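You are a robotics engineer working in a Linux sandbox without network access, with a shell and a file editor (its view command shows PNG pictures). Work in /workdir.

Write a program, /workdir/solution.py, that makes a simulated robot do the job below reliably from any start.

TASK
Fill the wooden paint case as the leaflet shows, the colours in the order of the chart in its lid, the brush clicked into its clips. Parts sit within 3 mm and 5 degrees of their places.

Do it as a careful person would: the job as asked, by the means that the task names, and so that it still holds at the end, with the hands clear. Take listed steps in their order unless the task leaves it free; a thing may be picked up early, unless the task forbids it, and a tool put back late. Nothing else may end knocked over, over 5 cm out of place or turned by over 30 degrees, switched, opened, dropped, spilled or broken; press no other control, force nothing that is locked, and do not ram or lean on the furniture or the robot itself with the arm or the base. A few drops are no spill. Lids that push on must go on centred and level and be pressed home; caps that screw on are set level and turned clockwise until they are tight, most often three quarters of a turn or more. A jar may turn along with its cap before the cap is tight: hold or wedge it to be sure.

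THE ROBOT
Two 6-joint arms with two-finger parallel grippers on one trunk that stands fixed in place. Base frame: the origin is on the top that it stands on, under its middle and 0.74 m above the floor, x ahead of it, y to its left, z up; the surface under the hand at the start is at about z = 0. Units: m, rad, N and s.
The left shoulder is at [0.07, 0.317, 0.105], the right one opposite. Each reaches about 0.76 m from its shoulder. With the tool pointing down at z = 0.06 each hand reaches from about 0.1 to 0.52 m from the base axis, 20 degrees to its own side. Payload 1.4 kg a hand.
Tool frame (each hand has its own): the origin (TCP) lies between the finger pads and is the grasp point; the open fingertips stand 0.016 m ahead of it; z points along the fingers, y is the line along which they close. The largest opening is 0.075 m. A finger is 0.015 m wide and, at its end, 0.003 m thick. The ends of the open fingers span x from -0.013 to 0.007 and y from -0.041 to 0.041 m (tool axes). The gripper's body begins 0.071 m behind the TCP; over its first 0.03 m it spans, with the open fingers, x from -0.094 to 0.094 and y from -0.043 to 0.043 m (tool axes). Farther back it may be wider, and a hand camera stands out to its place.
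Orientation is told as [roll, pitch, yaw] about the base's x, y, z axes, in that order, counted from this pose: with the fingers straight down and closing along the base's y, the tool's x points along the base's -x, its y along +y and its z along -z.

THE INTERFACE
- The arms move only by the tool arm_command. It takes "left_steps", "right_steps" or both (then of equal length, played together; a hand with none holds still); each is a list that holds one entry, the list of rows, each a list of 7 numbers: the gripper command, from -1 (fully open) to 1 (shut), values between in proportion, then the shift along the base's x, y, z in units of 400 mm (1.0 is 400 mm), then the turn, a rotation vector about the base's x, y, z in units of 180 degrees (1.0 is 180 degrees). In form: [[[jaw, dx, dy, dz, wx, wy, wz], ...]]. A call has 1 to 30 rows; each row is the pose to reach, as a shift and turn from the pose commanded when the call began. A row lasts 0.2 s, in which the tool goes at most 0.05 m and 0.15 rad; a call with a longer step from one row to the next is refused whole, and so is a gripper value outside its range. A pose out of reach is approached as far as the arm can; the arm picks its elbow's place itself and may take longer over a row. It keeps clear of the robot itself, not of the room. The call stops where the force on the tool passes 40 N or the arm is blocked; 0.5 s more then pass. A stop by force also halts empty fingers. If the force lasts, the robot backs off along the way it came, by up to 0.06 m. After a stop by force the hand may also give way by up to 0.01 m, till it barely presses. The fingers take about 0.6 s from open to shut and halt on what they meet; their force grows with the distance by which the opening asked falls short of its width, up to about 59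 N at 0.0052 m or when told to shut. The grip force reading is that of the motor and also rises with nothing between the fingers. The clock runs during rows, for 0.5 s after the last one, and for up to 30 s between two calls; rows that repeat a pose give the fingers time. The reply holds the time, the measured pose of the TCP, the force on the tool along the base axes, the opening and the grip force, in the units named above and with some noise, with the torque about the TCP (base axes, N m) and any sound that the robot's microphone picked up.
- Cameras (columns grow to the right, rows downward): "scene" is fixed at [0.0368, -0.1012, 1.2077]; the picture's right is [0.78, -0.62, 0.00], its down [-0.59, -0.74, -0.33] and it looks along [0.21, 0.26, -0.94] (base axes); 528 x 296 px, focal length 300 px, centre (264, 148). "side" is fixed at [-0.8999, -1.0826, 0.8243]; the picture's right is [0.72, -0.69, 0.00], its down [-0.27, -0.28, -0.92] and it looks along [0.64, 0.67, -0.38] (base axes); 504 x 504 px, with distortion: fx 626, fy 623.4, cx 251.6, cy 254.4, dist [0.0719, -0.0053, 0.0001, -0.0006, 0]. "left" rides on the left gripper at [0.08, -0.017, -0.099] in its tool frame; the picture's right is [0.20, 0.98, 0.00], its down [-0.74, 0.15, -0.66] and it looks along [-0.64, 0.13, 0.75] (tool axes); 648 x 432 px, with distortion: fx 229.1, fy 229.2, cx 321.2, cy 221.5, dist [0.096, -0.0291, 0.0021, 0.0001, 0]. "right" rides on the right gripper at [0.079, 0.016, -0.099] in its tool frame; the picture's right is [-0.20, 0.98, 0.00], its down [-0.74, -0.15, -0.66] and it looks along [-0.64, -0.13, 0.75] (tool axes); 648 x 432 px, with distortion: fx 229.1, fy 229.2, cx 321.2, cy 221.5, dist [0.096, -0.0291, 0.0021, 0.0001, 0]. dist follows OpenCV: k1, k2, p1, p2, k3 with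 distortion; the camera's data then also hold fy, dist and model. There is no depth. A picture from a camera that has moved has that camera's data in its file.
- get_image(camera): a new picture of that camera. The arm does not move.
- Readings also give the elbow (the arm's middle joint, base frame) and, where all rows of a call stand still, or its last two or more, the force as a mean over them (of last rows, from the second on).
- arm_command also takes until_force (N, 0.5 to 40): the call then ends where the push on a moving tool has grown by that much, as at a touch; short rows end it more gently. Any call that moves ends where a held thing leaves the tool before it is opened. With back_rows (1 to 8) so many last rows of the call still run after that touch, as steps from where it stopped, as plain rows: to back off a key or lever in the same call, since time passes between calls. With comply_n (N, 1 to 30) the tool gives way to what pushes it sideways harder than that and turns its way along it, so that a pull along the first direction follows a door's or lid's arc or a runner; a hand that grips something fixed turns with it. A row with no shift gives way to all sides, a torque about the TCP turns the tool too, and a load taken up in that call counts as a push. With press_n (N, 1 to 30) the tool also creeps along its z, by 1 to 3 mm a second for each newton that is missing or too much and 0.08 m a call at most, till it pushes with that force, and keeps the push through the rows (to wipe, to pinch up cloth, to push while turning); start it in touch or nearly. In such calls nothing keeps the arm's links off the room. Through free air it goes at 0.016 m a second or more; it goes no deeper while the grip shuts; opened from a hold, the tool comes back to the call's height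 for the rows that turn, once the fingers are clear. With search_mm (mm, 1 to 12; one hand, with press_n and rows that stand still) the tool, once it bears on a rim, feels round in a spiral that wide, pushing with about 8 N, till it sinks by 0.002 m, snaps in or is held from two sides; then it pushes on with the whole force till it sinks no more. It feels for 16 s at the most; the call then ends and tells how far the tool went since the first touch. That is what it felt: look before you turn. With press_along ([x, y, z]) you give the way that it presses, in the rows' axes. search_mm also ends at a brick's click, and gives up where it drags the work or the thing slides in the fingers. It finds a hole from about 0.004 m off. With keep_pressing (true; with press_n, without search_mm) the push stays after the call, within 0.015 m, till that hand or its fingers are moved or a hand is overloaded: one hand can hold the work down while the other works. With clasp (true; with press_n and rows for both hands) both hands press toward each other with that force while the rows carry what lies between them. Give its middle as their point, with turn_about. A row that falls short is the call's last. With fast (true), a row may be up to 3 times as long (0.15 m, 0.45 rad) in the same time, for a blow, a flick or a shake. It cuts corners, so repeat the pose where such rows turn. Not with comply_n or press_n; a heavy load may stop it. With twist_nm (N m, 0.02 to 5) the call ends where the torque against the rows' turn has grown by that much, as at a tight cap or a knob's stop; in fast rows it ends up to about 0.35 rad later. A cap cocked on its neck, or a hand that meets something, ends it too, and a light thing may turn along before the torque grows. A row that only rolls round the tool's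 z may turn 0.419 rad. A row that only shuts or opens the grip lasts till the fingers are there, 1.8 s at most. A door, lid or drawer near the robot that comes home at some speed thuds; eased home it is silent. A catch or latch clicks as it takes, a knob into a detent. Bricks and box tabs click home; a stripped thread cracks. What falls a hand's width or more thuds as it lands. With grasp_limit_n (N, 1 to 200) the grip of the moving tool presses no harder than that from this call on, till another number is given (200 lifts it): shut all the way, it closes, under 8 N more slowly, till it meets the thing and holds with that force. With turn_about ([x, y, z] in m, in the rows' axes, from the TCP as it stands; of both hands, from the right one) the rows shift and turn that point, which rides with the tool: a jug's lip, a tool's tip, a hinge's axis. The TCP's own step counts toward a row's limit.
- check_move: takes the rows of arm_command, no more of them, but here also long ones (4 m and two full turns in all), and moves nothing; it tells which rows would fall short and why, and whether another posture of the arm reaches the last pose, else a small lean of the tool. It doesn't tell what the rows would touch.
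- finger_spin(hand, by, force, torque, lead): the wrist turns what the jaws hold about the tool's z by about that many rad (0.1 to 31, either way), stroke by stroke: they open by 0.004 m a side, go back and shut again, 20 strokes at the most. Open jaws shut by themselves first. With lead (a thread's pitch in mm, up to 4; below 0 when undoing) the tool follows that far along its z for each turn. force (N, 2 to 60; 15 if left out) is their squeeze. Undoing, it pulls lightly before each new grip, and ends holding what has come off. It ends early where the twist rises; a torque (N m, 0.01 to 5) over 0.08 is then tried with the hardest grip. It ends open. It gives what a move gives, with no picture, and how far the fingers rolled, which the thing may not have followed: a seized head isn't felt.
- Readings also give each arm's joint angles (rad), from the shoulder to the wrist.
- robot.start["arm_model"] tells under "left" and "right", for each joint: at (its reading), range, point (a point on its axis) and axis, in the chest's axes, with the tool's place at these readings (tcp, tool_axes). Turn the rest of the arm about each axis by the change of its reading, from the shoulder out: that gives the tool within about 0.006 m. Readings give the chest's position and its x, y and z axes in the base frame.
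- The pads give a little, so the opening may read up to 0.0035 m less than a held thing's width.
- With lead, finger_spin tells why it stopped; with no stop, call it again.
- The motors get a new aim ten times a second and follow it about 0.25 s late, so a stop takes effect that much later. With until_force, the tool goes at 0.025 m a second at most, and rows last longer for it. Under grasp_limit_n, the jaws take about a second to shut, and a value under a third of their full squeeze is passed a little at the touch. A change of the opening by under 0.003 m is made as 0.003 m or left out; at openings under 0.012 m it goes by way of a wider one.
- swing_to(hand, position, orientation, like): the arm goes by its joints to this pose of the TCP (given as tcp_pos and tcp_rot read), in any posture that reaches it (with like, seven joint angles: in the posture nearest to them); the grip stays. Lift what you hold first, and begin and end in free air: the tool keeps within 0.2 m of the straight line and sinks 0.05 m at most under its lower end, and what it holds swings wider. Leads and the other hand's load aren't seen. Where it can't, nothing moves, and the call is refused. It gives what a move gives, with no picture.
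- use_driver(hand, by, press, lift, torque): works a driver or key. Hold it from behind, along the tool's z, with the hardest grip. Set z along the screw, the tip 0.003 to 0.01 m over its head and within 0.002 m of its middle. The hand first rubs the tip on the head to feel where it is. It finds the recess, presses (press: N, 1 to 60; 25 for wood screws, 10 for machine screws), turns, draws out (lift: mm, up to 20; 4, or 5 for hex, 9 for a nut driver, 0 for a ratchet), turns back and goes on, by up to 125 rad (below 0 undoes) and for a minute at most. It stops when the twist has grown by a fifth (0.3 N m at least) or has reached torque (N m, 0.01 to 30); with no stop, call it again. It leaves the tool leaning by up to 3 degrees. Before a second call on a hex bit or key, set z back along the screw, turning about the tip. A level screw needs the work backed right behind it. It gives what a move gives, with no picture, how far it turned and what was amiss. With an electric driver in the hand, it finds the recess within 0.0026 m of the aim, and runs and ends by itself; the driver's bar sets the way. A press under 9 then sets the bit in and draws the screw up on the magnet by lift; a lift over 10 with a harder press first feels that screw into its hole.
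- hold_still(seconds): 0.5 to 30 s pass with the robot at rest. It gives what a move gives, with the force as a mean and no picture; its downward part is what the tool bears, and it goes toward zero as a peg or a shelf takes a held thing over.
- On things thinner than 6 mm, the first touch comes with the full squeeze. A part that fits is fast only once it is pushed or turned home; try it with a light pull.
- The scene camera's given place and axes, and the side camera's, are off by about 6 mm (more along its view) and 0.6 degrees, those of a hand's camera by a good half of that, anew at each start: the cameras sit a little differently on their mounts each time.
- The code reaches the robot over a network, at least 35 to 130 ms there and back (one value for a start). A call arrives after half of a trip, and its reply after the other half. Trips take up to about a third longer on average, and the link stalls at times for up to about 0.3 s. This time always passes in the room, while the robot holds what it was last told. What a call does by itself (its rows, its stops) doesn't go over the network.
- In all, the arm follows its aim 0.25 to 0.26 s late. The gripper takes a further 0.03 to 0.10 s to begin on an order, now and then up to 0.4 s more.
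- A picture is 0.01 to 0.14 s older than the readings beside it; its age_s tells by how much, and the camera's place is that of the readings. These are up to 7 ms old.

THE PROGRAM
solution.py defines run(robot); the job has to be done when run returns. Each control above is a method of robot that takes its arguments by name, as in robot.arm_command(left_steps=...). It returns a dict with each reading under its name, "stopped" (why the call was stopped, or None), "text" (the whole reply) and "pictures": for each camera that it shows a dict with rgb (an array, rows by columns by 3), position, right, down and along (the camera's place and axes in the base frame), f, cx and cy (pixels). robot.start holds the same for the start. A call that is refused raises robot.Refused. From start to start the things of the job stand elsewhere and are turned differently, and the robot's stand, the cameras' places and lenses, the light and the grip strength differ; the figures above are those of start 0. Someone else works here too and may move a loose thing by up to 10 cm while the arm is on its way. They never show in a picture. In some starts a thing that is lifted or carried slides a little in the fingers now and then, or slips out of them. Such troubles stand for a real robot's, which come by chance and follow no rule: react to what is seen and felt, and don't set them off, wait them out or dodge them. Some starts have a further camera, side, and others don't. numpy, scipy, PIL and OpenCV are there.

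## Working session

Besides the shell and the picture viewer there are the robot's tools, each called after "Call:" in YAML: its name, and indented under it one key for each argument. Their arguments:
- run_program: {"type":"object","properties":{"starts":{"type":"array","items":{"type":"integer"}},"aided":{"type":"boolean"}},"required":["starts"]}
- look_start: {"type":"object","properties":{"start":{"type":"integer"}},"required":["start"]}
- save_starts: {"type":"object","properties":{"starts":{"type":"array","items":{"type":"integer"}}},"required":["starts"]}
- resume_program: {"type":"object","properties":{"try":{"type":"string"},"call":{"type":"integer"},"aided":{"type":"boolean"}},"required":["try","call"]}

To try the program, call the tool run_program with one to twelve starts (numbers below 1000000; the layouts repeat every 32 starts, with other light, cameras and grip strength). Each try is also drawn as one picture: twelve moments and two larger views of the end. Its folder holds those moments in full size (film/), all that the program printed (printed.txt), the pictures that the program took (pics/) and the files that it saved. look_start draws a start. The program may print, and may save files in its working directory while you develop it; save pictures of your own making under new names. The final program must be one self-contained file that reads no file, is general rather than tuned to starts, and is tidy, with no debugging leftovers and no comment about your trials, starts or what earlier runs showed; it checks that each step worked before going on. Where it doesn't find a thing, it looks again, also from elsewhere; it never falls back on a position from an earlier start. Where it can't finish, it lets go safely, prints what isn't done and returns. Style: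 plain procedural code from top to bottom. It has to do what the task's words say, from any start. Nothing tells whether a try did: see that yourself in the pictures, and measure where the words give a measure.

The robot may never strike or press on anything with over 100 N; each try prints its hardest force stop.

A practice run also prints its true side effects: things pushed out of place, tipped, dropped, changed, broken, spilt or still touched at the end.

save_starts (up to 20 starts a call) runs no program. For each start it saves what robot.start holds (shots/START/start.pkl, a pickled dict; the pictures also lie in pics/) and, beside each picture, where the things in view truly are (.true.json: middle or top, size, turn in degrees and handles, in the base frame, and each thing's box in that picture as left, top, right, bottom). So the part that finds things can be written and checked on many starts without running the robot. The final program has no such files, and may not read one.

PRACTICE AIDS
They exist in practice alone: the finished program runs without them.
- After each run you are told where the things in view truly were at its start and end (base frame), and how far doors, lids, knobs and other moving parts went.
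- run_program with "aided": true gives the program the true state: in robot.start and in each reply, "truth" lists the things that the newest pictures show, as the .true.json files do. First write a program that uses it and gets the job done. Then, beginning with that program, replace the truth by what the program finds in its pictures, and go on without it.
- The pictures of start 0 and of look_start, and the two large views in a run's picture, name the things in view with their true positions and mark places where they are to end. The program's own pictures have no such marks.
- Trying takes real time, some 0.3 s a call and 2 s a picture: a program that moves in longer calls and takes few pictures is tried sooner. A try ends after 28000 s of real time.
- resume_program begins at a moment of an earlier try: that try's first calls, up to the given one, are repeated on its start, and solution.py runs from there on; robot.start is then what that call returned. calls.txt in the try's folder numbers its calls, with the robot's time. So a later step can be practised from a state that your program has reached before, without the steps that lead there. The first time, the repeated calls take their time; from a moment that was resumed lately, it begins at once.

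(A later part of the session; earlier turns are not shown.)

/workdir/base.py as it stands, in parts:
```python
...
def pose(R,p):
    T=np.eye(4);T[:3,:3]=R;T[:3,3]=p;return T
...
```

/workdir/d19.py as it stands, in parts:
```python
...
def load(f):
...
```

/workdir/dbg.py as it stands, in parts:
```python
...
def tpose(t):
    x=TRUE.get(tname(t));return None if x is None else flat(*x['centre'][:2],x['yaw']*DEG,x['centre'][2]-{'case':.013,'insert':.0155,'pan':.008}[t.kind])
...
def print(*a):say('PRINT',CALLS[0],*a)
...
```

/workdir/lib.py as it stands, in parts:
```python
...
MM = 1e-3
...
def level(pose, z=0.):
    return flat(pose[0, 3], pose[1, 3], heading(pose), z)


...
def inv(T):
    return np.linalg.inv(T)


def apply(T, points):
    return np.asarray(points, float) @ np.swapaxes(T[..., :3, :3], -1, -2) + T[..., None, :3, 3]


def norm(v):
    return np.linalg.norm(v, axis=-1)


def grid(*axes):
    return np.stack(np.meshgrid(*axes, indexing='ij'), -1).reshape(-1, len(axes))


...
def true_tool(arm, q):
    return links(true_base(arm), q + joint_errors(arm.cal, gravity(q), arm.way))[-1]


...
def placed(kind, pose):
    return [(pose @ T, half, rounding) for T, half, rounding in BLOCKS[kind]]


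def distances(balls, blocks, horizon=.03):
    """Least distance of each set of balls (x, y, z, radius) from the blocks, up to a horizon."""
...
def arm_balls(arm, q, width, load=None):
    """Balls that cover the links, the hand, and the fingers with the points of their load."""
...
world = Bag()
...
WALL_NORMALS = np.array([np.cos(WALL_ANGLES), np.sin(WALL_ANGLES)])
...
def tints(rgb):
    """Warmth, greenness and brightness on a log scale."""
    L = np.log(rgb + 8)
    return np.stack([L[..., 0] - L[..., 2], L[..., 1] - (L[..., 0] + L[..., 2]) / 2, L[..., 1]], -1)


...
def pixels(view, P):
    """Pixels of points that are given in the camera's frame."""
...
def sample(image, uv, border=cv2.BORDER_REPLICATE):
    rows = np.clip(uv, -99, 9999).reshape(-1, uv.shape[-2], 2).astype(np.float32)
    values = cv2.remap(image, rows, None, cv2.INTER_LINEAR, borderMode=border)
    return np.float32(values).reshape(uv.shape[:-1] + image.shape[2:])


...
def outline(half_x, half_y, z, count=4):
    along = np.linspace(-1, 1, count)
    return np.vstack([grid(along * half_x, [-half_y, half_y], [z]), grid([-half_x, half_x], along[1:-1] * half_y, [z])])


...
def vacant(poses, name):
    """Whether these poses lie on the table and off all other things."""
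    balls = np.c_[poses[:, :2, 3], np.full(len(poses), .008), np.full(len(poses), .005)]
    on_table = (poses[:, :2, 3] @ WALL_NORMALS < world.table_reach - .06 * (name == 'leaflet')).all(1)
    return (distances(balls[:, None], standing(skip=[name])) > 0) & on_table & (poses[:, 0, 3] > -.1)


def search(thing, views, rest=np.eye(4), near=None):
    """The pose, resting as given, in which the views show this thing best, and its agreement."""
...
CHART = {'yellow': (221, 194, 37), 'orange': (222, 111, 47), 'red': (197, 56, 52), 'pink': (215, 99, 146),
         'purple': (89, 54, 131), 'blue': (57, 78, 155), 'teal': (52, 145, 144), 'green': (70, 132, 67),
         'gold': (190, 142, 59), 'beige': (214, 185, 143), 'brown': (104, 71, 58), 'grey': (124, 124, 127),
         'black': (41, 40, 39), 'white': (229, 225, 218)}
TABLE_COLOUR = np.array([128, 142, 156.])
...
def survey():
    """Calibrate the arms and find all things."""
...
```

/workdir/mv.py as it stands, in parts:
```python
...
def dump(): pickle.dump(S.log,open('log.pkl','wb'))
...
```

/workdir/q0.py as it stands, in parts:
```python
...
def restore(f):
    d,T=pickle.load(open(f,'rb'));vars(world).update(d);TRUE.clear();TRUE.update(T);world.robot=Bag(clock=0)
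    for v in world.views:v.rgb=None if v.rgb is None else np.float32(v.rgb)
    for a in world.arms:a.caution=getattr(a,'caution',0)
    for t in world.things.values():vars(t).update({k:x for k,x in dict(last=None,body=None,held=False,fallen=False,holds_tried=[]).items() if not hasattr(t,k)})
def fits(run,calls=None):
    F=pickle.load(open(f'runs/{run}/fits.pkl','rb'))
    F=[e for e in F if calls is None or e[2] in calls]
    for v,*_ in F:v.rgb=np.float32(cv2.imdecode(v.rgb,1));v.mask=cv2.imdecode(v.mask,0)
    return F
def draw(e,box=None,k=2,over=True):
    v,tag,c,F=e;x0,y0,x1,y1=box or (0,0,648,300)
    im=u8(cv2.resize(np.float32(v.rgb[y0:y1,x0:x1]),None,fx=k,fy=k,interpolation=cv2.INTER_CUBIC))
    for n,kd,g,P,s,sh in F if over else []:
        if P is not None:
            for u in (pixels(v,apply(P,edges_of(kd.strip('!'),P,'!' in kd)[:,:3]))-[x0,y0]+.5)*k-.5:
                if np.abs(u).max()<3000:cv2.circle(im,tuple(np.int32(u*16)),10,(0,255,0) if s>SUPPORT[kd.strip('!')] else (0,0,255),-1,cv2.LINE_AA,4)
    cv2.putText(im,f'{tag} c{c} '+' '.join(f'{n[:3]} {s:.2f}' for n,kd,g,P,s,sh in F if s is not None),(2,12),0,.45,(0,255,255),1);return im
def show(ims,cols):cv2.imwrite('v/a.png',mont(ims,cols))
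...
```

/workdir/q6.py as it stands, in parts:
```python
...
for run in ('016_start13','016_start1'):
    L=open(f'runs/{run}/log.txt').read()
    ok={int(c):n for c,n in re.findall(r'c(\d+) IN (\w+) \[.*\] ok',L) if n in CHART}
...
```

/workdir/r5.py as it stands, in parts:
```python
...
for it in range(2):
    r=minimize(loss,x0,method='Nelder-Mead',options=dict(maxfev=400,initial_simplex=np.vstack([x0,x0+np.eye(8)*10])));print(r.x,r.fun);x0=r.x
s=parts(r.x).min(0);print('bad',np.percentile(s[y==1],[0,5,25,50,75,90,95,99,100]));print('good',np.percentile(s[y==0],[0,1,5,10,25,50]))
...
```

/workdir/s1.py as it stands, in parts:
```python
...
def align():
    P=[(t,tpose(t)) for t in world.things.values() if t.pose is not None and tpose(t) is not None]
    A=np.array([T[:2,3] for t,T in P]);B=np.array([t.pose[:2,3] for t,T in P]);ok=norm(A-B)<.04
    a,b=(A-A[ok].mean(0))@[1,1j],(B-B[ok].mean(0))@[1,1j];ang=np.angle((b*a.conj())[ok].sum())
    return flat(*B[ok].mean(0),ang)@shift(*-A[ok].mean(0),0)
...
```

View /workdir/v/a.png

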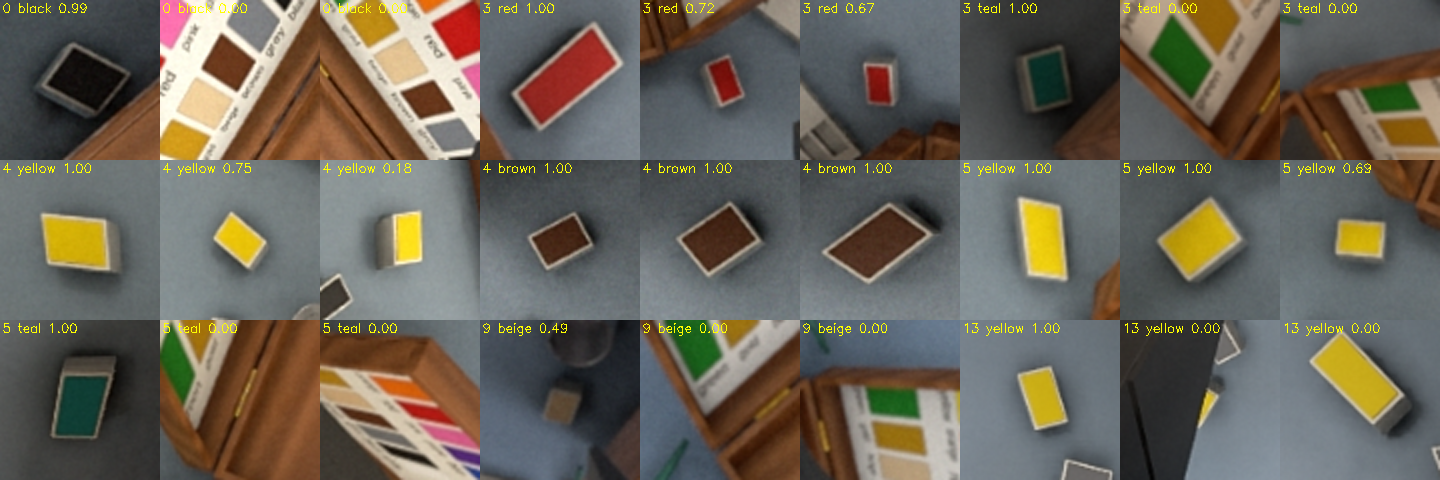

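```bash
cd /workdir; cat > s2.py <<'E'
from s1 import *
D=[]
for s in (0,1,2,3,4,5,6,9,13,19,22):
    restore(f'runs/018_start{s}/survey.pkl');G=align()
    P={n:G@tpose(world.things[n]) for n in CHART if tpose(world.things[n]) is not None}
    for k,v in enumerate(world.views):
        for p in v.pans:
            T=v.pose@p.seen;n=[n for n in P if norm((P[n]-T)[:2,3])<.012]
            paint=np.median(sample(v.rgb,pixels(v,apply(p.seen,grid([-6,0,6],[-11,-4,4,11],[16])*MM))),0)
            rim=sample(v.rgb,pixels(v,apply(p.seen,outline(11,17,15,6)*MM)))
            ring=sample(v.rgb,pixels(v,apply(p.seen,outline(24,30,0,6)*MM)))
            D.append(dict(s=s,k=k,arm=v.arm.name,name=n[0] if n else None,paint=paint,rim=rim,ring=ring,table=v.table,dist=norm(p.seen[:3,3]),z=T[2,3],sup=p.support,misfit=p.misfit,vac=vacant(level(T)[None],n[0] if n else None)[0]))
            if (s,n) in((4,['brown']),(13,['yellow'])):print(s,n,k,T[:3,3],D[-1]['vac'],vacant(level(T)[None],None)[0])
    if s in(4,13):
        t=world.things['brown' if s==4 else 'yellow'];T=P[t.name]
        print([(o.name,norm((o.pose-T)[:2,3]).round(3)) for o in world.things.values() if o.pose is not None and norm((o.pose-T)[:2,3])<.2], T[:2,3]@WALL_NORMALS-world.table_reach)
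pickle.dump(D,open('coldata2.pkl','wb'))
print(len(D),sum(d['name'] is None for d in D))
for d in D:
    if d['name'] is None:print(d['s'],d['k'],d['paint'],round(d['sup'],2),round(d['z'],3),list(CHART)[d['misfit'].argmin()],d['misfit'].min().round(2),d['vac'])
E
python3 s2.py | head -70
```

```text
Traceback (most recent call last):
  File "/workdir/s2.py", line 7, in <module>
    for p in v.pans:
             ^^^^^^
AttributeError: 'types.SimpleNamespace' object has no attribute 'pans'
```

```bash
cd /workdir; sed -i 's/for p in v.pans:/for p in getattr(v,"pans",[]):/' s2.py; python3 s2.py | head -70
```

```text
4 ['brown'] 9 [ 0.3 -0.2  0. ] True True
4 ['brown'] 11 [ 0.3 -0.2 -0. ] True True
4 ['brown'] 16 [ 0.3 -0.2  0. ] True True
4 ['brown'] 18 [ 0.3 -0.2  0. ] True True
4 ['brown'] 20 [ 0.3 -0.2  0. ] True True
4 ['brown'] 21 [ 0.3 -0.2 -0. ] True True
4 ['brown'] 26 [ 0.3 -0.2  0. ] True True
[('case', 0.185), ('purple', 0.082), ('eraser', 0.151)] [-0.7 -0.7 -0.7 -0.7 -0.7 -0.6 -0.6 -0.5 -0.5 -0.6 -0.7 -0.7 -0.8]
13 ['yellow'] 1 [ 0.3  0.5 -0. ] True True
13 ['yellow'] 2 [0.3 0.5 0. ] True True
13 ['yellow'] 3 [0.3 0.5 0. ] True True
13 ['yellow'] 6 [ 0.3  0.5 -0. ] True True
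13 ['yellow'] 8 [ 0.3  0.5 -0. ] True True
13 ['yellow'] 19 [ 0.3  0.5 -0. ] True True
13 ['yellow'] 20 [ 0.3  0.5 -0. ] True True
13 ['yellow'] 24 [ 0.3  0.5 -0. ] True True
[('pink', 0.13), ('teal', 0.195), ('grey', 0.061), ('black', 0.144), ('second dipper', 0.181)] [-1.2 -1.2 -1.1 -1.  -0.9 -0.8 -0.7 -0.6 -0.5 -0.5 -0.5 -0.5 -0.5]
843 30
0 3 [ 64.3 132.9  60.8] 0.97 0.015 green 0.12 False
0 3 [184.4  51.   45.6] 1.0 0.014 red 0.19 True
0 22 [194.2 191.6 183.2] 0.54 0.002 white 0.1 False
1 3 [51.  56.7 59.4] 1.0 0.011 black 0.13 True
1 16 [126.9  83.5  66.6] 1.0 0.013 brown 0.01 False
2 3 [ 45.7 134.8 127.1] 0.96 0.013 teal 0.18 False
2 17 [231.  234.  223.1] 0.56 -0.016 white 0.06 False
3 3 [ 56.7  74.6 141.5] 0.95 0.012 blue 0.17 False
3 15 [88.1 86.1 83.5] 0.91 0.012 grey 0.09 False
4 0 [ 50.9  76.6 151.3] 1.0 0.015 blue 0.21 False
4 15 [91.6 89.1 83.5] 1.0 -0.015 grey 0.15 False
4 15 [ 24.3 118.1 109.4] 1.0 -0.015 teal 0.38 False
4 15 [161.7 115.6  24.4] 1.0 -0.019 yellow 0.36 True
4 15 [ 42.2  64.1 132.5] 1.0 -0.022 blue 0.18 True
4 15 [36.4 33.1 27.7] 1.0 -0.014 black 0.08 False
4 15 [207.8 177.3  10.5] 1.0 -0.014 yellow 0.61 True
5 16 [173.7 118.6  30. ] 0.85 -0.038 gold 0.29 True
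5 16 [ 49.1  72.8 146.8] 0.83 -0.04 blue 0.18 True
5 16 [228.9 188.4  14.9] 0.89 -0.034 yellow 0.48 True
6 9 [ 38.7 139.3 131.8] 1.0 -0.01 teal 0.22 False
6 9 [120.8 115.7 112.7] 0.88 -0.014 grey 0.05 True
6 13 [235.5 187.8 136.3] 0.85 -0.013 beige 0.06 False
9 4 [206.8 208.8 209.4] 0.47 0.017 white 0.06 True
13 2 [226.4 217.  203.8] 0.5 -0.008 white 0.05 False
13 3 [216.5 207.  194.2] 0.5 -0.009 white 0.06 False
13 4 [212.5 204.2 191.9] 0.5 -0.009 white 0.05 False
19 3 [201.   90.4  18.5] 1.0 -0.018 orange 0.48 False
19 4 [ 80.1  52.3 109.3] 0.82 -0.019 purple 0.08 False
22 0 [145.   31.9  29.3] 1.0 0.015 red 0.25 False
22 4 [201.7 199.9 192.6] 0.56 0.018 white 0.03 False
```

```bash
cd /workdir; cat > s3.py <<'E'
from q0 import *
D=pickle.load(open('coldata2.pkl','rb'))
np.set_printoptions(precision=2)
for s,n in((4,'brown'),(13,'yellow'),(4,'yellow'),(3,'teal'),(0,'black')):
    for d in D:
        if (d['s'],d['name'])==(s,n):print(s,n,d['k'],d['arm'][0],'paint',d['paint'].round(),'rim',np.percentile(d['rim'],70,axis=0).round(),'ring',np.median(d['ring'],0).round(),'table',d['table'],'d%.2f'%d['dist'],'z%.3f'%d['z'],list(CHART)[d['misfit'].argmin()],d['misfit'].min().round(2))
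print([ (d['s'],d['k'],round(d['dist'],2)) for d in D if d['name'] is None])
E
python3 s3.py
```

```text
4 brown 9 r paint [69. 39. 21.] rim [151. 140. 130.] ring [ 93. 100. 104.] table [-0.09  0.02  4.95] d0.36 z0.001 brown 0.34
4 brown 11 r paint [46. 20.  8.] rim [120. 106.  95.] ring [69. 68. 68.] table [-0.09  0.02  4.96] d0.47 z-0.006 brown 0.66
4 brown 16 r paint [61. 26. 10.] rim [148. 138. 126.] ring [82. 87. 90.] table [-0.09  0.02  4.98] d0.39 z0.002 brown 0.56
4 brown 18 r paint [70. 39. 24.] rim [160. 149. 138.] ring [ 94. 101. 105.] table [-0.09  0.02  4.92] d0.32 z0.001 brown 0.28
4 brown 20 r paint [63. 28. 11.] rim [155. 143. 128.] ring [83. 90. 93.] table [-0.09  0.02  4.99] d0.40 z0.001 brown 0.56
4 brown 21 r paint [62. 30. 13.] rim [154. 143. 130.] ring [90. 92. 92.] table [-0.09  0.02  5.01] d0.48 z-0.002 brown 0.52
4 brown 26 r paint [77. 47. 31.] rim [170. 160. 146.] ring [101. 107. 111.] table [-0.08  0.02  4.87] d0.36 z0.001 brown 0.17
13 yellow 1 l paint [204. 175.  22.] rim [191. 181. 141.] ring [105. 114. 121.] table [-0.13  0.01  4.94] d0.37 z-0.002 yellow 0.22
13 yellow 2 l paint [201. 173.  27.] rim [194. 181. 148.] ring [105. 114. 121.] table [-0.13  0.01  4.9 ] d0.39 z0.001 yellow 0.09
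13 yellow 3 l paint [225. 195.  21.] rim [199. 187. 139.] ring [121. 130. 128.] table [-0.15  0.01  4.85] d0.56 z0.007 yellow 0.7
13 yellow 6 l paint [223. 193.  18.] rim [215. 203. 150.] ring [114. 124. 132.] table [-0.13  0.01  4.99] d0.38 z-0.003 yellow 0.46
13 yellow 8 l paint [220. 191.  16.] rim [205. 194. 141.] ring [111. 121. 129.] table [-0.13  0.01  4.98] d0.37 z-0.003 yellow 0.51
13 yellow 19 r paint [247. 212.  17.] rim [228. 211. 158.] ring [134. 144. 142.] table [-0.11  0.01  4.94] d0.53 z-0.003 yellow 0.76
13 yellow 20 l paint [185. 154.  18.] rim [175. 163. 116.] ring [ 89.  97. 102.] table [-0.14  0.01  4.88] d0.36 z-0.003 yellow 0.24
13 yellow 24 l paint [213. 182.  11.] rim [204. 190. 139.] ring [103. 112. 120.] table [-0.13  0.01  5.  ] d0.37 z-0.002 yellow 0.58
4 yellow 0 l paint [234. 196.  14.] rim [211. 194. 142.] ring [114. 122. 124.] table [-0.07  0.02  4.99] d0.41 z0.004 yellow 0.63
4 yellow 2 l paint [230. 194.  20.] rim [196. 180. 134.] ring [116. 125. 125.] table [-0.07  0.02  5.02] d0.38 z0.007 yellow 0.45
4 yellow 4 l paint [242. 205.  14.] rim [229. 213. 170.] ring [122. 130. 132.] table [-0.07  0.02  4.98] d0.37 z0.003 yellow 0.53
4 yellow 5 l paint [223. 190.  22.] rim [196. 180. 133.] ring [112. 120. 123.] table [-0.07  0.02  4.87] d0.42 z0.005 yellow 0.53
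4 yellow 19 l paint [254. 225.  29.] rim [251. 229. 174.] ring [139. 146. 143.] table [-0.07  0.02  5.05] d0.53 z-0.001 yellow 0.27
4 yellow 24 l paint [211. 175.   6.] rim [201. 185. 139.] ring [104. 110. 109.] table [-0.07  0.02  4.9 ] d0.33 z-0.000 yellow 0.67
3 teal 25 l paint [10. 45. 36.] rim [75. 74. 64.] ring [47. 48. 46.] table [-0.04  0.01  4.74] d0.36 z0.000 teal 0.54
0 black 25 l paint [17. 14. 13.] rim [108. 102.  96.] ring [65. 65. 64.] table [-0.18  0.02  5.08] d0.38 z0.001 black 0.41
[(0, 3, 0.45), (0, 3, 0.49), (0, 22, 0.46), (1, 3, 0.67), (1, 16, 0.5), (2, 3, 0.59), (2, 17, 0.47), (3, 3, 0.52), (3, 15, 0.57), (4, 0, 0.47), (4, 15, 0.57), (4, 15, 0.55), (4, 15, 0.62), (4, 15, 0.69), (4, 15, 0.52), (4, 15, 0.49), (5, 16, 0.56), (5, 16, 0.6), (5, 16, 0.55), (6, 9, 0.51), (6, 9, 0.57), (6, 13, 0.53), (9, 4, 0.52), (13, 2, 0.78), (13, 3, 0.61), (13, 4, 0.68), (19, 3, 0.51), (19, 4, 0.47), (22, 0, 0.52), (22, 4, 0.47)]
```

```bash
cd /workdir; cat > s4.py <<'E'
from q0 import *
D=[d for d in pickle.load(open('coldata2.pkl','rb')) if d['name']]
np.set_printoptions(precision=2)
N=list(CHART);y=np.array([N.index(d['name']) for d in D])
def feat(d,mode,pc):
    warm,green,bright=d['table']-tints(TABLE_COLOUR)
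    g=np.exp([-green+warm/2,0,-green-warm/2])
    x=d['paint']/g
    ring=np.percentile((d['ring']/g).mean(1),pc);tab=np.exp(d['table'][2])-8
    return x/(ring**mode*tab**(1-mode))
from scipy.optimize import minimize
for mode,pc in((0,50),(1,50),(1,75),(.8,60),(.7,75)):
    X=np.array([feat(d,mode,pc) for d in D]);mu=np.array([np.median(X[y==k],0) for k in range(14)])
    def maha(p):
        a,b,s,n,c=np.exp(p);U=np.stack([a*mu,b*(1-mu),s*(mu-mu.mean(1,keepdims=True)),c*mu*[1,0,-1]],2);C=U@U.transpose(0,2,1)+n*n*np.eye(3)
        d=X[:,None]-mu;return np.einsum('nki,kij,nkj->nk',d,np.linalg.inv(C),d),np.linalg.slogdet(C)[1]
    def nll(p):
        M,ld=maha(p);return (7*np.log(1+M[np.arange(len(y)),y]/4)+ld[y]).sum()
    p=minimize(nll,np.log([.1,.1,.1,.02,.02]),method='Nelder-Mead').x;M,ld=maha(p);M=np.sqrt(M)
    own=M[np.arange(len(y)),y];oth=np.where(np.arange(14)==y[:,None],99,M).min(1)
    print(mode,pc,np.exp(p).round(3).tolist(),'wrong',(own>oth).sum(),'own pct',np.percentile(own,[50,90,99,100]),'other',np.percentile(oth,[0,1,10,50]),[(D[i]['s'],N[y[i]],N[M[i].argmin()]) for i in np.flatnonzero(own>oth)][:8])
    if (mode,pc)==(.8,60):print((mu*140).round().astype(int).tolist());print([(D[i]['s'],N[y[i]],own[i].round(1)) for i in np.argsort(-own)[:12]])
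print('old wrong',sum(d['misfit'].argmin()!=k for d,k in zip(D,y)),len(D))
E
python3 s4.py
```

```text
0 50 [0.074, 0.093, 0.0, 0.007, 0.009] wrong 2 own pct [1.71 3.39 6.31 8.95] other [ 3.59  5.5   7.3  14.63] [(5, 'grey', 'black'), (5, 'grey', 'black')]
1 50 [0.03, 0.097, 0.0, 0.007, 0.009] wrong 1 own pct [ 1.73  3.49  6.81 17.47] other [ 7.68  8.29 13.44 20.27] [(5, 'brown', 'orange')]
1 75 [0.03, 0.091, 0.0, 0.008, 0.009] wrong 0 own pct [ 1.68  3.44  6.43 10.95] other [ 7.48  8.28 13.55 20.64] []
0.8 60 [0.029, 0.094, 0.0, 0.007, 0.009] wrong 0 own pct [ 1.71  3.28  7.1  11.46] other [ 6.79  8.06 13.71 20.74] []
[[236, 208, 31], [228, 114, 43], [188, 59, 54], [227, 108, 156], [98, 63, 139], [53, 79, 161], [49, 142, 140], [69, 131, 65], [182, 136, 52], [218, 184, 141], [104, 68, 53], [121, 121, 123], [53, 51, 48], [237, 235, 227]]
[(3, 'teal', 11.5), (0, 'yellow', 8.2), (3, 'red', 7.8), (5, 'brown', 7.7), (0, 'yellow', 7.7), (5, 'teal', 7.4), (2, 'red', 7.3), (3, 'red', 7.3), (6, 'white', 7.1), (1, 'orange', 6.8), (3, 'orange', 6.5), (0, 'orange', 6.4)]
0.7 75 [0.032, 0.091, 0.0, 0.007, 0.01] wrong 0 own pct [ 1.68  3.4   7.25 12.97] other [ 6.2   7.96 13.06 19.97] []
old wrong 7 813
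```

```bash
cd /workdir; cat ed.py; sed -i 's/if (mode,pc)==(.8,60)/if (mode,pc)==(1,75)/' s4.py; python3 s4.py | grep '^\[\[' ; for s in 1 3; do echo "== $s"; grep -n -B9 -A7 -m2 "MISSED" runs/018_start$s/log.txt | cut -c1-170; done
```

```text
def sub(f,a,b):
    import glob
    f=glob.glob('/workdir/src/'+f+'_*.py')[0];s=open(f).read();assert s.count(a)==1,(f,s.count(a),a);open(f,'w').write(s.replace(a,b,1))
def cut(f,a,b,new):
    import glob
    f=glob.glob('/workdir/src/'+f+'_*.py')[0];s=open(f).read();i=s.index(a);j=s.index(b,i+1) if b else len(s);open(f,'w').write(s[:i]+new+s[j:])
[[229, 205, 31], [224, 113, 43], [184, 58, 54], [223, 106, 153], [96, 61, 137], [53, 78, 159], [48, 139, 138], [68, 129, 64], [178, 134, 52], [213, 182, 139], [102, 65, 52], [119, 119, 121], [52, 50, 47], [236, 231, 223]]
== 1
63-   c149 load [0.86, 0.86]  [0.3 -0.3 0.1 0.4 -2.6 -0.1] w23.1 F [-0.1 1.5 -0.9]
64-   c149 loc insert (0.87, 0.57) [1.6 0.7 -0.1 -0.1 -0.2 0.0] rel [-2.0 1.5 35.4 6.6 0.3 0.4]
65-   c154 load [0.86, 0.89]  [-0.5 -0.2 0.8 0.3 -0.3 -0.3] w23.1 F [0.2 0.8 0.7]
66-   c154 loc insert (0.87, 0.53) [0.4 -0.8 -0.2 -0.0 0.0 -0.1] rel [-0.2 4.9 11.3 10.4 -0.2 0.4]
67-   c160 load [0.86, 0.86]  [-0.3 -0.3 0.6 0.3 -0.7 -0.2] w23.1 F [-0.9 -0.5 -0.1]
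68-   c160 loc insert (0.88, 0.54) [-0.1 0.2 0.1 0.0 0.0 0.1] rel [0.8 2.7 12.7 7.7 -0.0 -0.2]
69-   pecks ['[2.4 1.7 5.5]', '[3.5 3.4 5.5]', '[0.6 1.9 5.6]', '[3.9 4.9 5.5]', '[-0.3 -0.8 4.7]']
70-   c166 load [0.83, 0.83]  [-0.2 -0.3 1.2 0.1 -2.1 -0.2] w23.1 F [0.6 -0.7 5.0]
71-   c166 loc insert (0.89, 0.53) [-0.8 1.4 -0.7 -0.2 0.1 0.2] rel [1.5 1.2 8.9 7.3 -0.5 0.4]
72:   c166 IN pink [1.9 8.9 7.4] MISSED
73-   c170 load [0.77, 0.83]  [-0.5 -0.3 1.5 0.2 -0.7 -0.3] w23.1 F [-0.5 0.1 -0.1]
74-   c170 loc insert (0.89, 0.56) [1.7 0.3 -0.4 -0.0 -0.2 -0.1] rel [0.4 3.7 34.5 8.9 -0.1 0.5]
75-   c172 load [0.83, 0.83]  [-0.3 -0.3 1.3 0.1 -1.7 -0.2] w23.1 F [0.8 0.0 -0.4]
76-   c172 loc insert (0.9, 0.55) [0.2 -0.0 -0.1 -0.1 0.0 0.0] rel [0.3 2.5 12.2 7.3 0.1 -0.2]
77-   pecks ['[0.0 2.1 3.1]', '[-0.2 1.3 0.0]']
78-   c176 load [0.71, 0.71]  [-0.1 -0.3 1.0 0.2 -2.3 -0.2] w23.1 F [-0.5 0.2 0.6]
79-   c176 loc insert (0.9, 0.54) [-0.0 -0.5 -0.2 -0.0 -0.0 0.0] rel [-0.2 1.4 3.4 -0.2 0.2 -0.3]
--
85-   c184 loc purple (1.0, 1.0) [0.1 -0.2 -0.1 0.0 0.1 0.0] 
86-   c188 load [0.71, 0.76]  [-0.5 -0.1 -0.5 0.1 -0.6 -0.1] w35.3 F [-0.3 0.8 -1.3]
87-   c190 load [0.95, 0.98]  [-0.5 -0.1 -0.2 0.1 -0.6 -0.1] w35.3 F [-2.1 0.5 -0.4]
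88-   c190 loc insert (0.91, 0.57) [-0.4 -0.8 -0.5 0.1 -0.1 -0.0] rel [1.1 2.3 34.5 7.7 -0.1 0.0]
89-   c192 load [0.93, 0.95]  [-0.7 -0.1 -0.1 0.1 -0.7 -0.2] w35.3 F [1.3 0.3 0.6]
90-   c192 loc insert (0.93, 0.54) [0.2 0.2 0.2 -0.0 -0.1 -0.0] rel [-0.3 3.3 11.2 8.0 0.1 0.1]
91-   pecks ['[-1.3 0.8 3.9]', '[-2.3 2.3 4.2]', '[1.6 -0.1 4.0]', '[-5.0 3.2 4.1]', '[3.3 -0.6 4.2]']
92-   c198 load [0.93, 0.93]  [-0.7 -0.1 -0.1 0.2 -0.8 -0.3] w35.3 F [-0.1 0.2 3.8]
93-   c198 loc insert (0.94, 0.53) [-1.2 0.3 -0.5 -0.1 0.1 0.2] rel [4.7 3.5 8.5 8.2 -0.5 0.1]
94:   c198 IN purple [5.9 8.5 8.2] MISSED
95-   c202 load [0.98, 0.95]  [-0.6 -0.1 -0.2 0.2 -1.2 -0.3] w35.3 F [0.9 -0.4 0.2]
96-   c202 loc insert (0.92, 0.57) [-1.2 -0.8 -0.2 0.1 -0.2 0.1] rel [0.3 2.5 32.1 7.8 0.1 0.1]
97-   c205 load [0.93, 0.93]  [-0.6 -0.1 -0.2 0.2 -0.9 -0.3] w35.3 F [-0.5 0.3 0.3]
98-   c205 loc insert (0.93, 0.54) [-0.0 0.3 -0.1 0.0 0.0 -0.0] rel [0.5 2.1 13.0 7.8 0.1 0.1]
99-   pecks ['[-0.4 -0.3 -0.1]', '[0.7 -0.2 -3.3]']
100-   c209 load [0.98, 0.95]  [-0.8 -0.1 0.0 0.2 -0.8 -0.3] w35.3 F [0.5 -0.4 1.8]
101-   c209 loc insert (0.93, 0.54) [0.4 -0.1 -0.1 -0.0 -0.0 -0.1] rel [0.3 -0.3 0.2 0.1 0.1 -0.2]
== 3
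59-   c207 loc red (0.98, 1.0) [-0.1 -0.0 0.1 0.1 -0.2 0.1] 
60-   c211 load [0.76, 0.76]  [0.1 0.1 0.3 0.0 -0.2 -0.3] w23.0 F [0.3 -0.7 -1.9]
61-   c213 load [0.76, 0.76]  [0.3 -0.1 0.1 0.0 0.1 -0.1] w23.0 F [-0.3 -0.2 0.3]
62-   c213 loc insert (0.93, 0.53) [0.0 -0.0 -0.1 0.2 0.0 0.0] rel [-0.6 -3.3 35.5 -8.7 0.2 0.1]
63-   c217 load [0.67, 0.95] SLID [1.9 0.2 -3.8 1.5 -10.6 0.9] w23.0 F [-0.9 -0.9 -1.1]
64-   c217 loc insert (0.85, 0.54) [0.2 -0.3 0.0 0.1 0.1 0.0] rel [-0.7 -1.8 15.9 2.6 -0.2 -2.1]
65-   pecks ['[-0.3 0.5 8.5]', '[-1.0 -2.3 3.5]', '[1.6 -2.2 3.2]', '[2.7 -1.7 1.0]']
66-   c223 load [None, None]  [-0.0 0.0 0.0 0.0 0.0 0.0] w23.0 F [0.1 0.1 1.4]
67-   c223 loc insert (0.84, 0.51) [0.9 1.8 -0.3 -0.1 -0.0 -0.1] rel [0.2 1.1 5.8 0.9 0.2 -0.4]
68:   c223 IN red [1.1 5.8 0.9] MISSED
69-   c227 load [0.75, 0.69]  [0.5 -0.0 0.6 -0.1 3.1 0.2] w23.0 F [0.3 -2.3 -1.0]
70-   c227 loc insert (0.88, 0.51) [0.3 0.6 0.0 0.3 0.0 0.1] rel [3.2 1.9 29.6 4.2 -0.1 -0.2]
71-   c230 load [0.81, 0.81]  [0.4 0.0 0.2 -0.1 -0.8 0.1] w23.0 F [-0.2 -1.1 -0.8]
72-   c230 loc insert (0.84, 0.52) [0.1 -0.1 -0.1 -0.0 -0.0 0.1] rel [0.0 3.0 12.6 12.2 -0.1 0.1]
73-   pecks ['[-2.2 4.9 4.5]', '[-3.2 1.1 -0.8]', '[-0.2 -0.1 1.9]']
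74-   c235 load [None, None]  [0.4 0.0 0.2 -0.1 -0.8 0.1] w23.0 F [-0.3 -1.1 1.9]
75-   c235 loc insert (0.84, 0.53) [-0.3 -2.4 -0.5 -0.1 -0.0 0.1] rel [0.2 1.0 5.5 0.9 -0.1 -0.3]
76:   c235 IN red [1.0 5.5 0.9] MISSED
77-   c239 load [0.81, 0.69]  [0.7 -0.0 1.0 -0.0 6.4 0.0] w23.0 F [-0.8 -0.3 -1.4]
78-   c239 loc insert (0.94, 0.6) [0.6 -0.3 -0.3 0.2 0.0 0.1] rel [-0.2 -9.2 34.7 -15.0 -0.4 0.2]
79-   c243 load [0.94, 0.94]  [-0.7 -0.0 -0.9 0.1 -7.8 -0.1] w23.0 F [0.1 0.6 0.0]
80-   c243 loc insert (0.9, 0.53) [0.2 0.2 0.1 0.0 0.0 -0.1] rel [-1.3 2.6 15.8 6.6 0.3 0.1]
81-   c249 load [1.0, 1.0]  [0.1 0.0 0.0 0.1 -0.6 -0.1] w23.0 F [-0.3 0.0 3.1]
82-   c249 loc insert (0.9, 0.58) [0.4 0.0 -0.7 -0.0 -0.1 0.0] rel [-3.2 -5.3 15.3 -14.8 0.8 0.0]
83-   c255 load [0.94, 1.0]  [0.5 -0.0 0.6 0.0 3.9 -0.0] w23.0 F [-1.1 0.2 4.7]
```

```bash
cd /workdir; cat > s5.py <<'E'
from q0 import *
import sys,re
def at(run,c):
    n=max(int(re.findall(r'at(\d+)',f)[0]) for f in glob.glob(f'runs/{run}/at*.pkl') if int(re.findall(r'at(\d+)',f)[0])<=c);restore(f'runs/{run}/at{n}.pkl');return n
def closest(arm,q,w,skip):
    b,h,t=arm_balls(arm,q[None],np.array([w]));out=[]
    for nm,B in(('body',b[0]),('hand',h[0]),('tips',t[0])):
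        for th in world.things.values():
            if th.pose is None or th.name in skip:continue
            for k,bl in enumerate(placed(th.kind,th.pose)):
                d=distances(B[:,None],[bl]);i=d.argmin()
                if d[i]<.006:out.append((round(d[i]*1e3,1),nm,th.name,k,(apply(inv(true_tool(arm,q)),B[i:i+1,:3])[0]*1e3).round().astype(int).tolist()))
    return sorted(out)[:3]
if __name__=='__main__':
    run='018_start1';JL=pickle.load(open(f'runs/{run}/joints.pkl','rb'))
    for name,cs in(('pink',(161,162,165,173,174,175)),('purple',(193,194,197,206,207))):
        at(run,cs[0])
        for j in JL:
            if j[0] in cs:
                arm=world.arms[j[1]=='right'];print(name,j[0],j[4],j[5]*100,closest(arm,j[3],j[6]+.001,[name]))
    F=fits(run,(160,166,172,176,192,198,205,209))
    show([draw(e,(200,20,440,200),3,False) for e in F][::2]+[draw(e,(200,20,440,200),3,False) for e in F][1::2],4)
    cv2.imwrite('v/a.png',cv2.resize(cv2.imread('v/a.png'),None,fx=.6,fy=.6,interpolation=cv2.INTER_AREA))
E
python3 s5.py
```

```text
pink 161 [ 0.2 -0.2  5.5] [-7.  1. -1.] []
pink 162 [-0.1  0.5  5.2] [-10.   1.  -1.] []
pink 165 [ 0.6 -0.7  5. ] [-7. -3. -2.] [(3.9, 'tips', 'insert', 2, [-22, 18, -6]), (5.0, 'tips', 'red', 0, [-5, -15, 16]), (5.9, 'tips', 'insert', 1, [-22, -18, -6])]
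pink 173 [-0.1  0.1  2.6] [8. 0. 2.] [(3.5, 'tips', 'red', 0, [-5, -15, 16]), (4.3, 'tips', 'insert', 2, [-26, 19, -12]), (4.8, 'tips', 'insert', 1, [-26, -19, -12])]
pink 175 [-0.5  0.2  0.6] [ 3. -2.  2.] [(2.9, 'tips', 'red', 0, [-8, -15, 12]), (5.3, 'tips', 'insert', 2, [-22, 18, -6]), (5.7, 'tips', 'insert', 1, [-26, -19, -12])]
purple 193 [0.3 0.  3. ] [-2.  6.  1.] [(4.6, 'tips', 'insert', 2, [-1, -23, 0]), (4.9, 'tips', 'pink', 0, [7, -18, 16]), (5.6, 'tips', 'insert', 0, [-5, -21, 16])]
purple 194 [ 0.2 -1.   3.8] [-3.  4.  5.] [(3.6, 'tips', 'pink', 0, [7, -18, 16]), (5.4, 'tips', 'insert', 2, [-1, -23, 0]), (5.9, 'tips', 'insert', 0, [-5, -21, 16])]
purple 197 [-0.1  0.2  3.8] [-9. -4. -1.] [(5.4, 'tips', 'insert', 2, [-1, -23, 0]), (5.9, 'tips', 'insert', 0, [-5, -21, 16])]
purple 206 [ 0.7 -0.4  1.4] [ 2. -7.  0.] [(1.4, 'tips', 'insert', 0, [-5, -21, 16]), (3.7, 'tips', 'insert', 2, [-12, -24, -6]), (4.7, 'tips', 'pink', 0, [7, -18, 16])]
```

View /workdir/v/a.png

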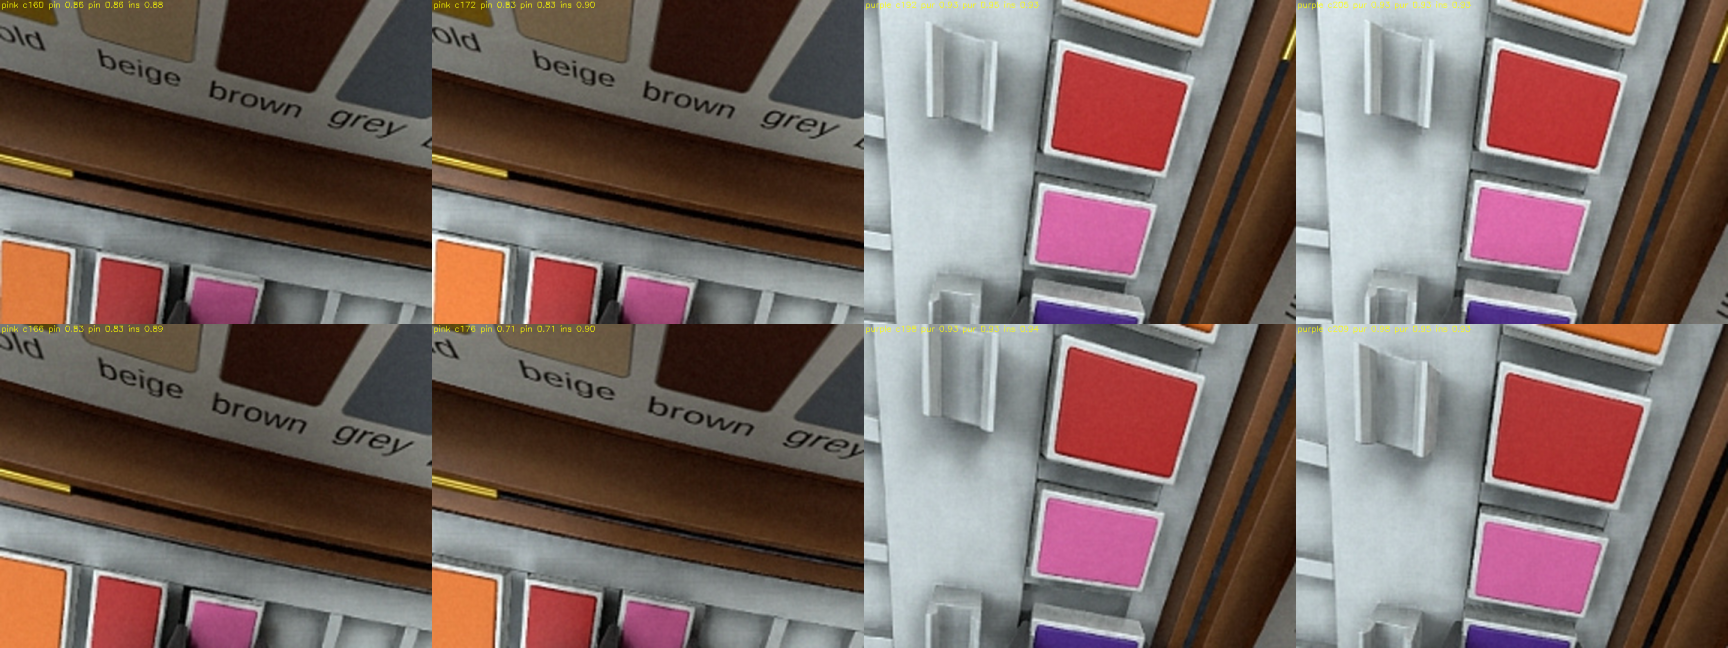

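```bash
cd /workdir; cat > s6.py <<'E'
from s5 import *
R=[]
for run in sorted(glob.glob('runs/018_start*')):
    run=run[5:];L=open(f'runs/{run}/log.txt').read().split('\n');name=None
    for i,l in enumerate(L):
        m=re.match(r"(\w+( dipper)?) call (\d+) \('(\w+)', ([\d.]+), 'w', (\d+), 'lean', (-?\d+)",l)
        if m:name,w,lean=m[1],int(m[6]),int(m[7]);c0=int(m[3])
        if l.strip().startswith('pecks') and name in CHART:
            at(run,c0);Rm=world.things['case'].pose[:3,:3]
            P=np.array([[float(x) for x in s.split()] for s in re.findall(r"'\[(.*?)\]'",l)])@Rm
            res=next((x for x in L[i:i+5] if ' IN ' in x),'')
            rel=re.search(r'rel \[(.*)\]',L[i-1]);fin=re.search(r'rel \[(.*)\]',L[i+2])
            n=len(P)-(len(P)<5 or P[-2,2]<3.2)
            print(run[9:],name,w,lean,'tilt',rel and rel[1].split()[3],'|',' '.join('(%.1f %.1f: %.1f)'%tuple(p) for p in P[:n]),'|',fin and fin[1],res[-6:].replace('] ','').strip('0123456789.'))
E
python3 s6.py | cut -c1-200
```

```text
0 yellow 24 -24 tilt 10.7 | (-0.1 0.7: 1.6) | 0.2 -3.2 1.6 -4.7 0.3 0.7 ok
0 orange 36 16 tilt 8.0 | (1.2 1.2: 4.2) (1.8 1.3: 4.2) (-2.4 -0.9: -1.3) | -0.2 0.6 0.8 -0.1 -0.2 0.0 ok
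1 yellow 36 -16 tilt 8.2 | (-1.6 1.6: -0.2) | -0.7 -0.0 0.3 -0.3 1.7 -0.3 ok
1 orange 36 0 tilt 7.8 | (-0.3 -0.6: 0.1) | 0.2 -0.3 0.4 0.1 0.4 -0.0 ok
1 red 36 -32 tilt 8.2 | (-0.8 -0.9: 0.6) | -0.9 0.0 0.8 -0.1 0.6 -0.1 ok
1 pink 24 16 tilt 7.7 | (1.4 2.6: 5.5) (1.5 4.7: 5.5) (-0.3 2.0: 5.6) (1.2 6.2: 5.5) (0.1 -0.8: 4.7) | 1.5 1.2 8.9 7.3 -0.5 0.4 MISSED
1 pink 24 16 tilt 7.3 | (-1.0 1.9: 3.1) | -0.2 1.4 3.4 -0.2 0.2 -0.3 ok
1 purple 36 8 tilt 8.0 | (-1.5 0.1: 3.9) (-3.1 1.0: 4.2) (1.5 0.6: 4.0) (-5.9 0.5: 4.1) (3.2 1.0: 4.2) | 4.7 3.5 8.5 8.2 -0.5 0.1 MISSED
1 purple 36 8 tilt 7.8 | (-0.2 -0.5: -0.1) | 0.3 -0.3 0.2 0.1 0.1 -0.2 ok
1 blue 36 0 tilt 8.1 | (-0.7 -1.2: 0.0) | 0.2 0.0 0.3 0.3 -0.2 -0.4 ok
13 yellow 36 -24 tilt 7.9 | (-4.6 -0.4: 0.2) | -0.4 0.2 1.7 0.4 -3.6 -0.2 ok
13 orange 36 -16 tilt 7.6 | (-0.5 -0.5: -1.5) | -0.9 -0.2 0.5 -0.0 0.9 0.1 ok
13 red 24 16 tilt 7.9 | (0.3 1.1: -1.2) | -0.2 0.6 2.5 0.1 0.3 0.1 ok
13 pink 36 -32 tilt -8.1 | (-0.2 0.4: -0.5) | 1.4 -0.4 1.2 0.3 -3.6 -0.3 ok
13 purple 36 -32 tilt -8.2 | (-0.0 0.9: 0.2) | 1.6 -0.3 1.1 0.1 -4.1 -0.1 ok
13 blue 36 -40 tilt 8.0 | (0.0 0.5: 1.7) | -2.0 0.5 2.3 0.3 3.3 -0.0 ok
19 yellow 24 -24 tilt 9.2 | (-1.5 0.1: 0.7) | -0.0 -2.7 1.0 -5.1 0.2 0.5 ok
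2 yellow 36 0 tilt 7.9 | (-0.9 -0.1: 0.0) | 0.1 -0.7 1.7 -0.3 0.1 -0.1 ok
22 yellow 36 16 tilt -7.8 | (0.8 -0.5: 0.2) | -0.4 1.3 0.6 0.7 1.0 -0.5 ok
22 orange 36 -48 tilt -7.9 | (-0.2 1.3: -0.5) | -2.6 0.7 0.6 0.2 2.4 0.3 ok
22 orange 36 -10 tilt 7.8 | (-0.1 -0.8: 4.5) (-3.6 -0.1: 1.1) | -1.3 0.2 1.3 -0.0 -0.9 -0.2 ok
3 yellow 36 16 tilt 8.1 | (-0.3 -0.0: 0.2) | 0.1 0.6 0.6 -0.3 0.1 -0.2 ok
3 orange 36 -48 tilt 8.7 | (-0.2 -1.8: -0.9) | 0.2 0.8 0.7 -0.2 0.1 -0.2 ok
3 red 24 -48 tilt 2.6 | (-0.5 -0.3: 8.5) (2.4 -0.8: 3.5) (2.1 1.8: 3.2) | 0.2 1.1 5.8 0.9 0.2 -0.4 MISSED
3 red 24 -48 tilt 12.2 | (-4.7 -2.6: 4.5) (-0.8 -3.3: -0.8) | 0.2 1.0 5.5 0.9 -0.1 -0.3 MISSED
3 red 24 -48 tilt -6.8 | (2.3 -2.8: 6.8) (4.1 -2.1: 6.7) (4.2 0.4: 6.8) (6.7 -2.5: 6.2) (4.1 1.9: 6.4) | 5.6 3.7 13.4 1.5 -1.0 -0.0 MISSED
4 yellow 36 -32 tilt -8.1 | (0.3 1.1: -0.8) | -6.7 -0.5 1.0 0.2 11.8 1.0 ok
5 yellow 36 -48 tilt 8.2 | (-0.6 -0.9: -1.3) | -0.3 -0.3 -1.0 -0.4 -2.8 -0.1 ok
5 orange 36 0 tilt 8.5 | (-0.6 -1.9: 2.9) | 3.3 -4.0 5.6 -0.4 -0.2 -0.1 MISSED
5 orange 36 0 tilt 8.3 | (-1.0 -2.0: -2.4) | -0.7 -0.3 -0.3 0.3 -0.0 0.4 ok
5 red 36 -8 tilt 7.9 | (-0.2 -1.5: -2.2) | 0.1 -0.7 -0.3 0.3 -0.7 0.4 ok
5 pink 36 -8 tilt 8.1 | (-0.8 0.2: 0.3) | -0.8 -0.5 1.7 -0.6 -0.5 0.2 ok
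5 purple 36 -40 tilt -8.0 | (0.6 -0.5: 0.7) | -1.8 0.1 0.5 0.0 0.7 0.1 ok
5 blue 36 -24 tilt 8.3 | (-0.2 -1.4: -1.5) | -0.6 0.3 0.5 -0.3 0.5 0.0 ok
6 yellow 36 -8 tilt 8.1 | (-1.0 0.4: 0.6) | 0.0 0.3 1.1 -0.1 0.3 -0.1 ok
6 orange 36 0 tilt 8.1 | (0.1 -2.2: -1.7) | -0.5 0.1 0.5 -0.1 -0.2 -0.1 ok
6 red 36 8 tilt 8.1 | (-0.4 0.1: -0.7) | -0.9 -0.2 -0.7 -0.0 0.4 0.1 ok
6 pink 36 -24 tilt 8.2 | (-0.5 -2.4: 0.0) | -0.7 -0.3 2.8 -0.0 4.4 0.0 ok
6 purple 36 -8 tilt 8.1 | (0.7 -2.1: -3.0) | -0.6 -0.3 -1.0 -0.3 -0.7 0.1 ok
9 yellow 36 -24 tilt 8.0 | (0.3 -0.9: 2.8) | 0.9 -1.4 6.5 0.3 4.5 -0.2 MISSED
9 yellow 36 -24 tilt 8.0 | (-1.3 -1.9: -1.9) | -0.9 -0.2 4.7 0.6 14.8 -0.3 MISSED
```

```bash
cd /workdir; cat > s7.py <<'E'
from s5 import *
F=fits('018_start13',(302,331,342))
for e in F:print(e[2],[(n,s and round(s,2),sh and round(sh,2)) for n,kd,g,P,s,sh in e[3]])
show([draw(e,(0,0,648,330),1.3) for e in F[:2]],2)
E
python3 s7.py
```

```text
302 [('case', 0.28, 0.39), ('teal', None, None), ('green', 1.0, 1.0), ('gold', None, None), ('beige', None, None), ('brown', None, None), ('grey', None, None), ('black', None, None), ('white', None, None), ('first dipper', None, None), ('second dipper', None, None), ('eraser', 1.0, 0.38), ('brush', None, None), ('insert', 0.34, 0.81)]
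331 [('case', 0.58, 0.77), ('insert', 0.55, 0.67), ('insert', 0.71, 0.67)]
342 [('case', 0.66, 0.28), ('insert', 0.87, 0.48), ('insert', 0.91, 0.48)]
```

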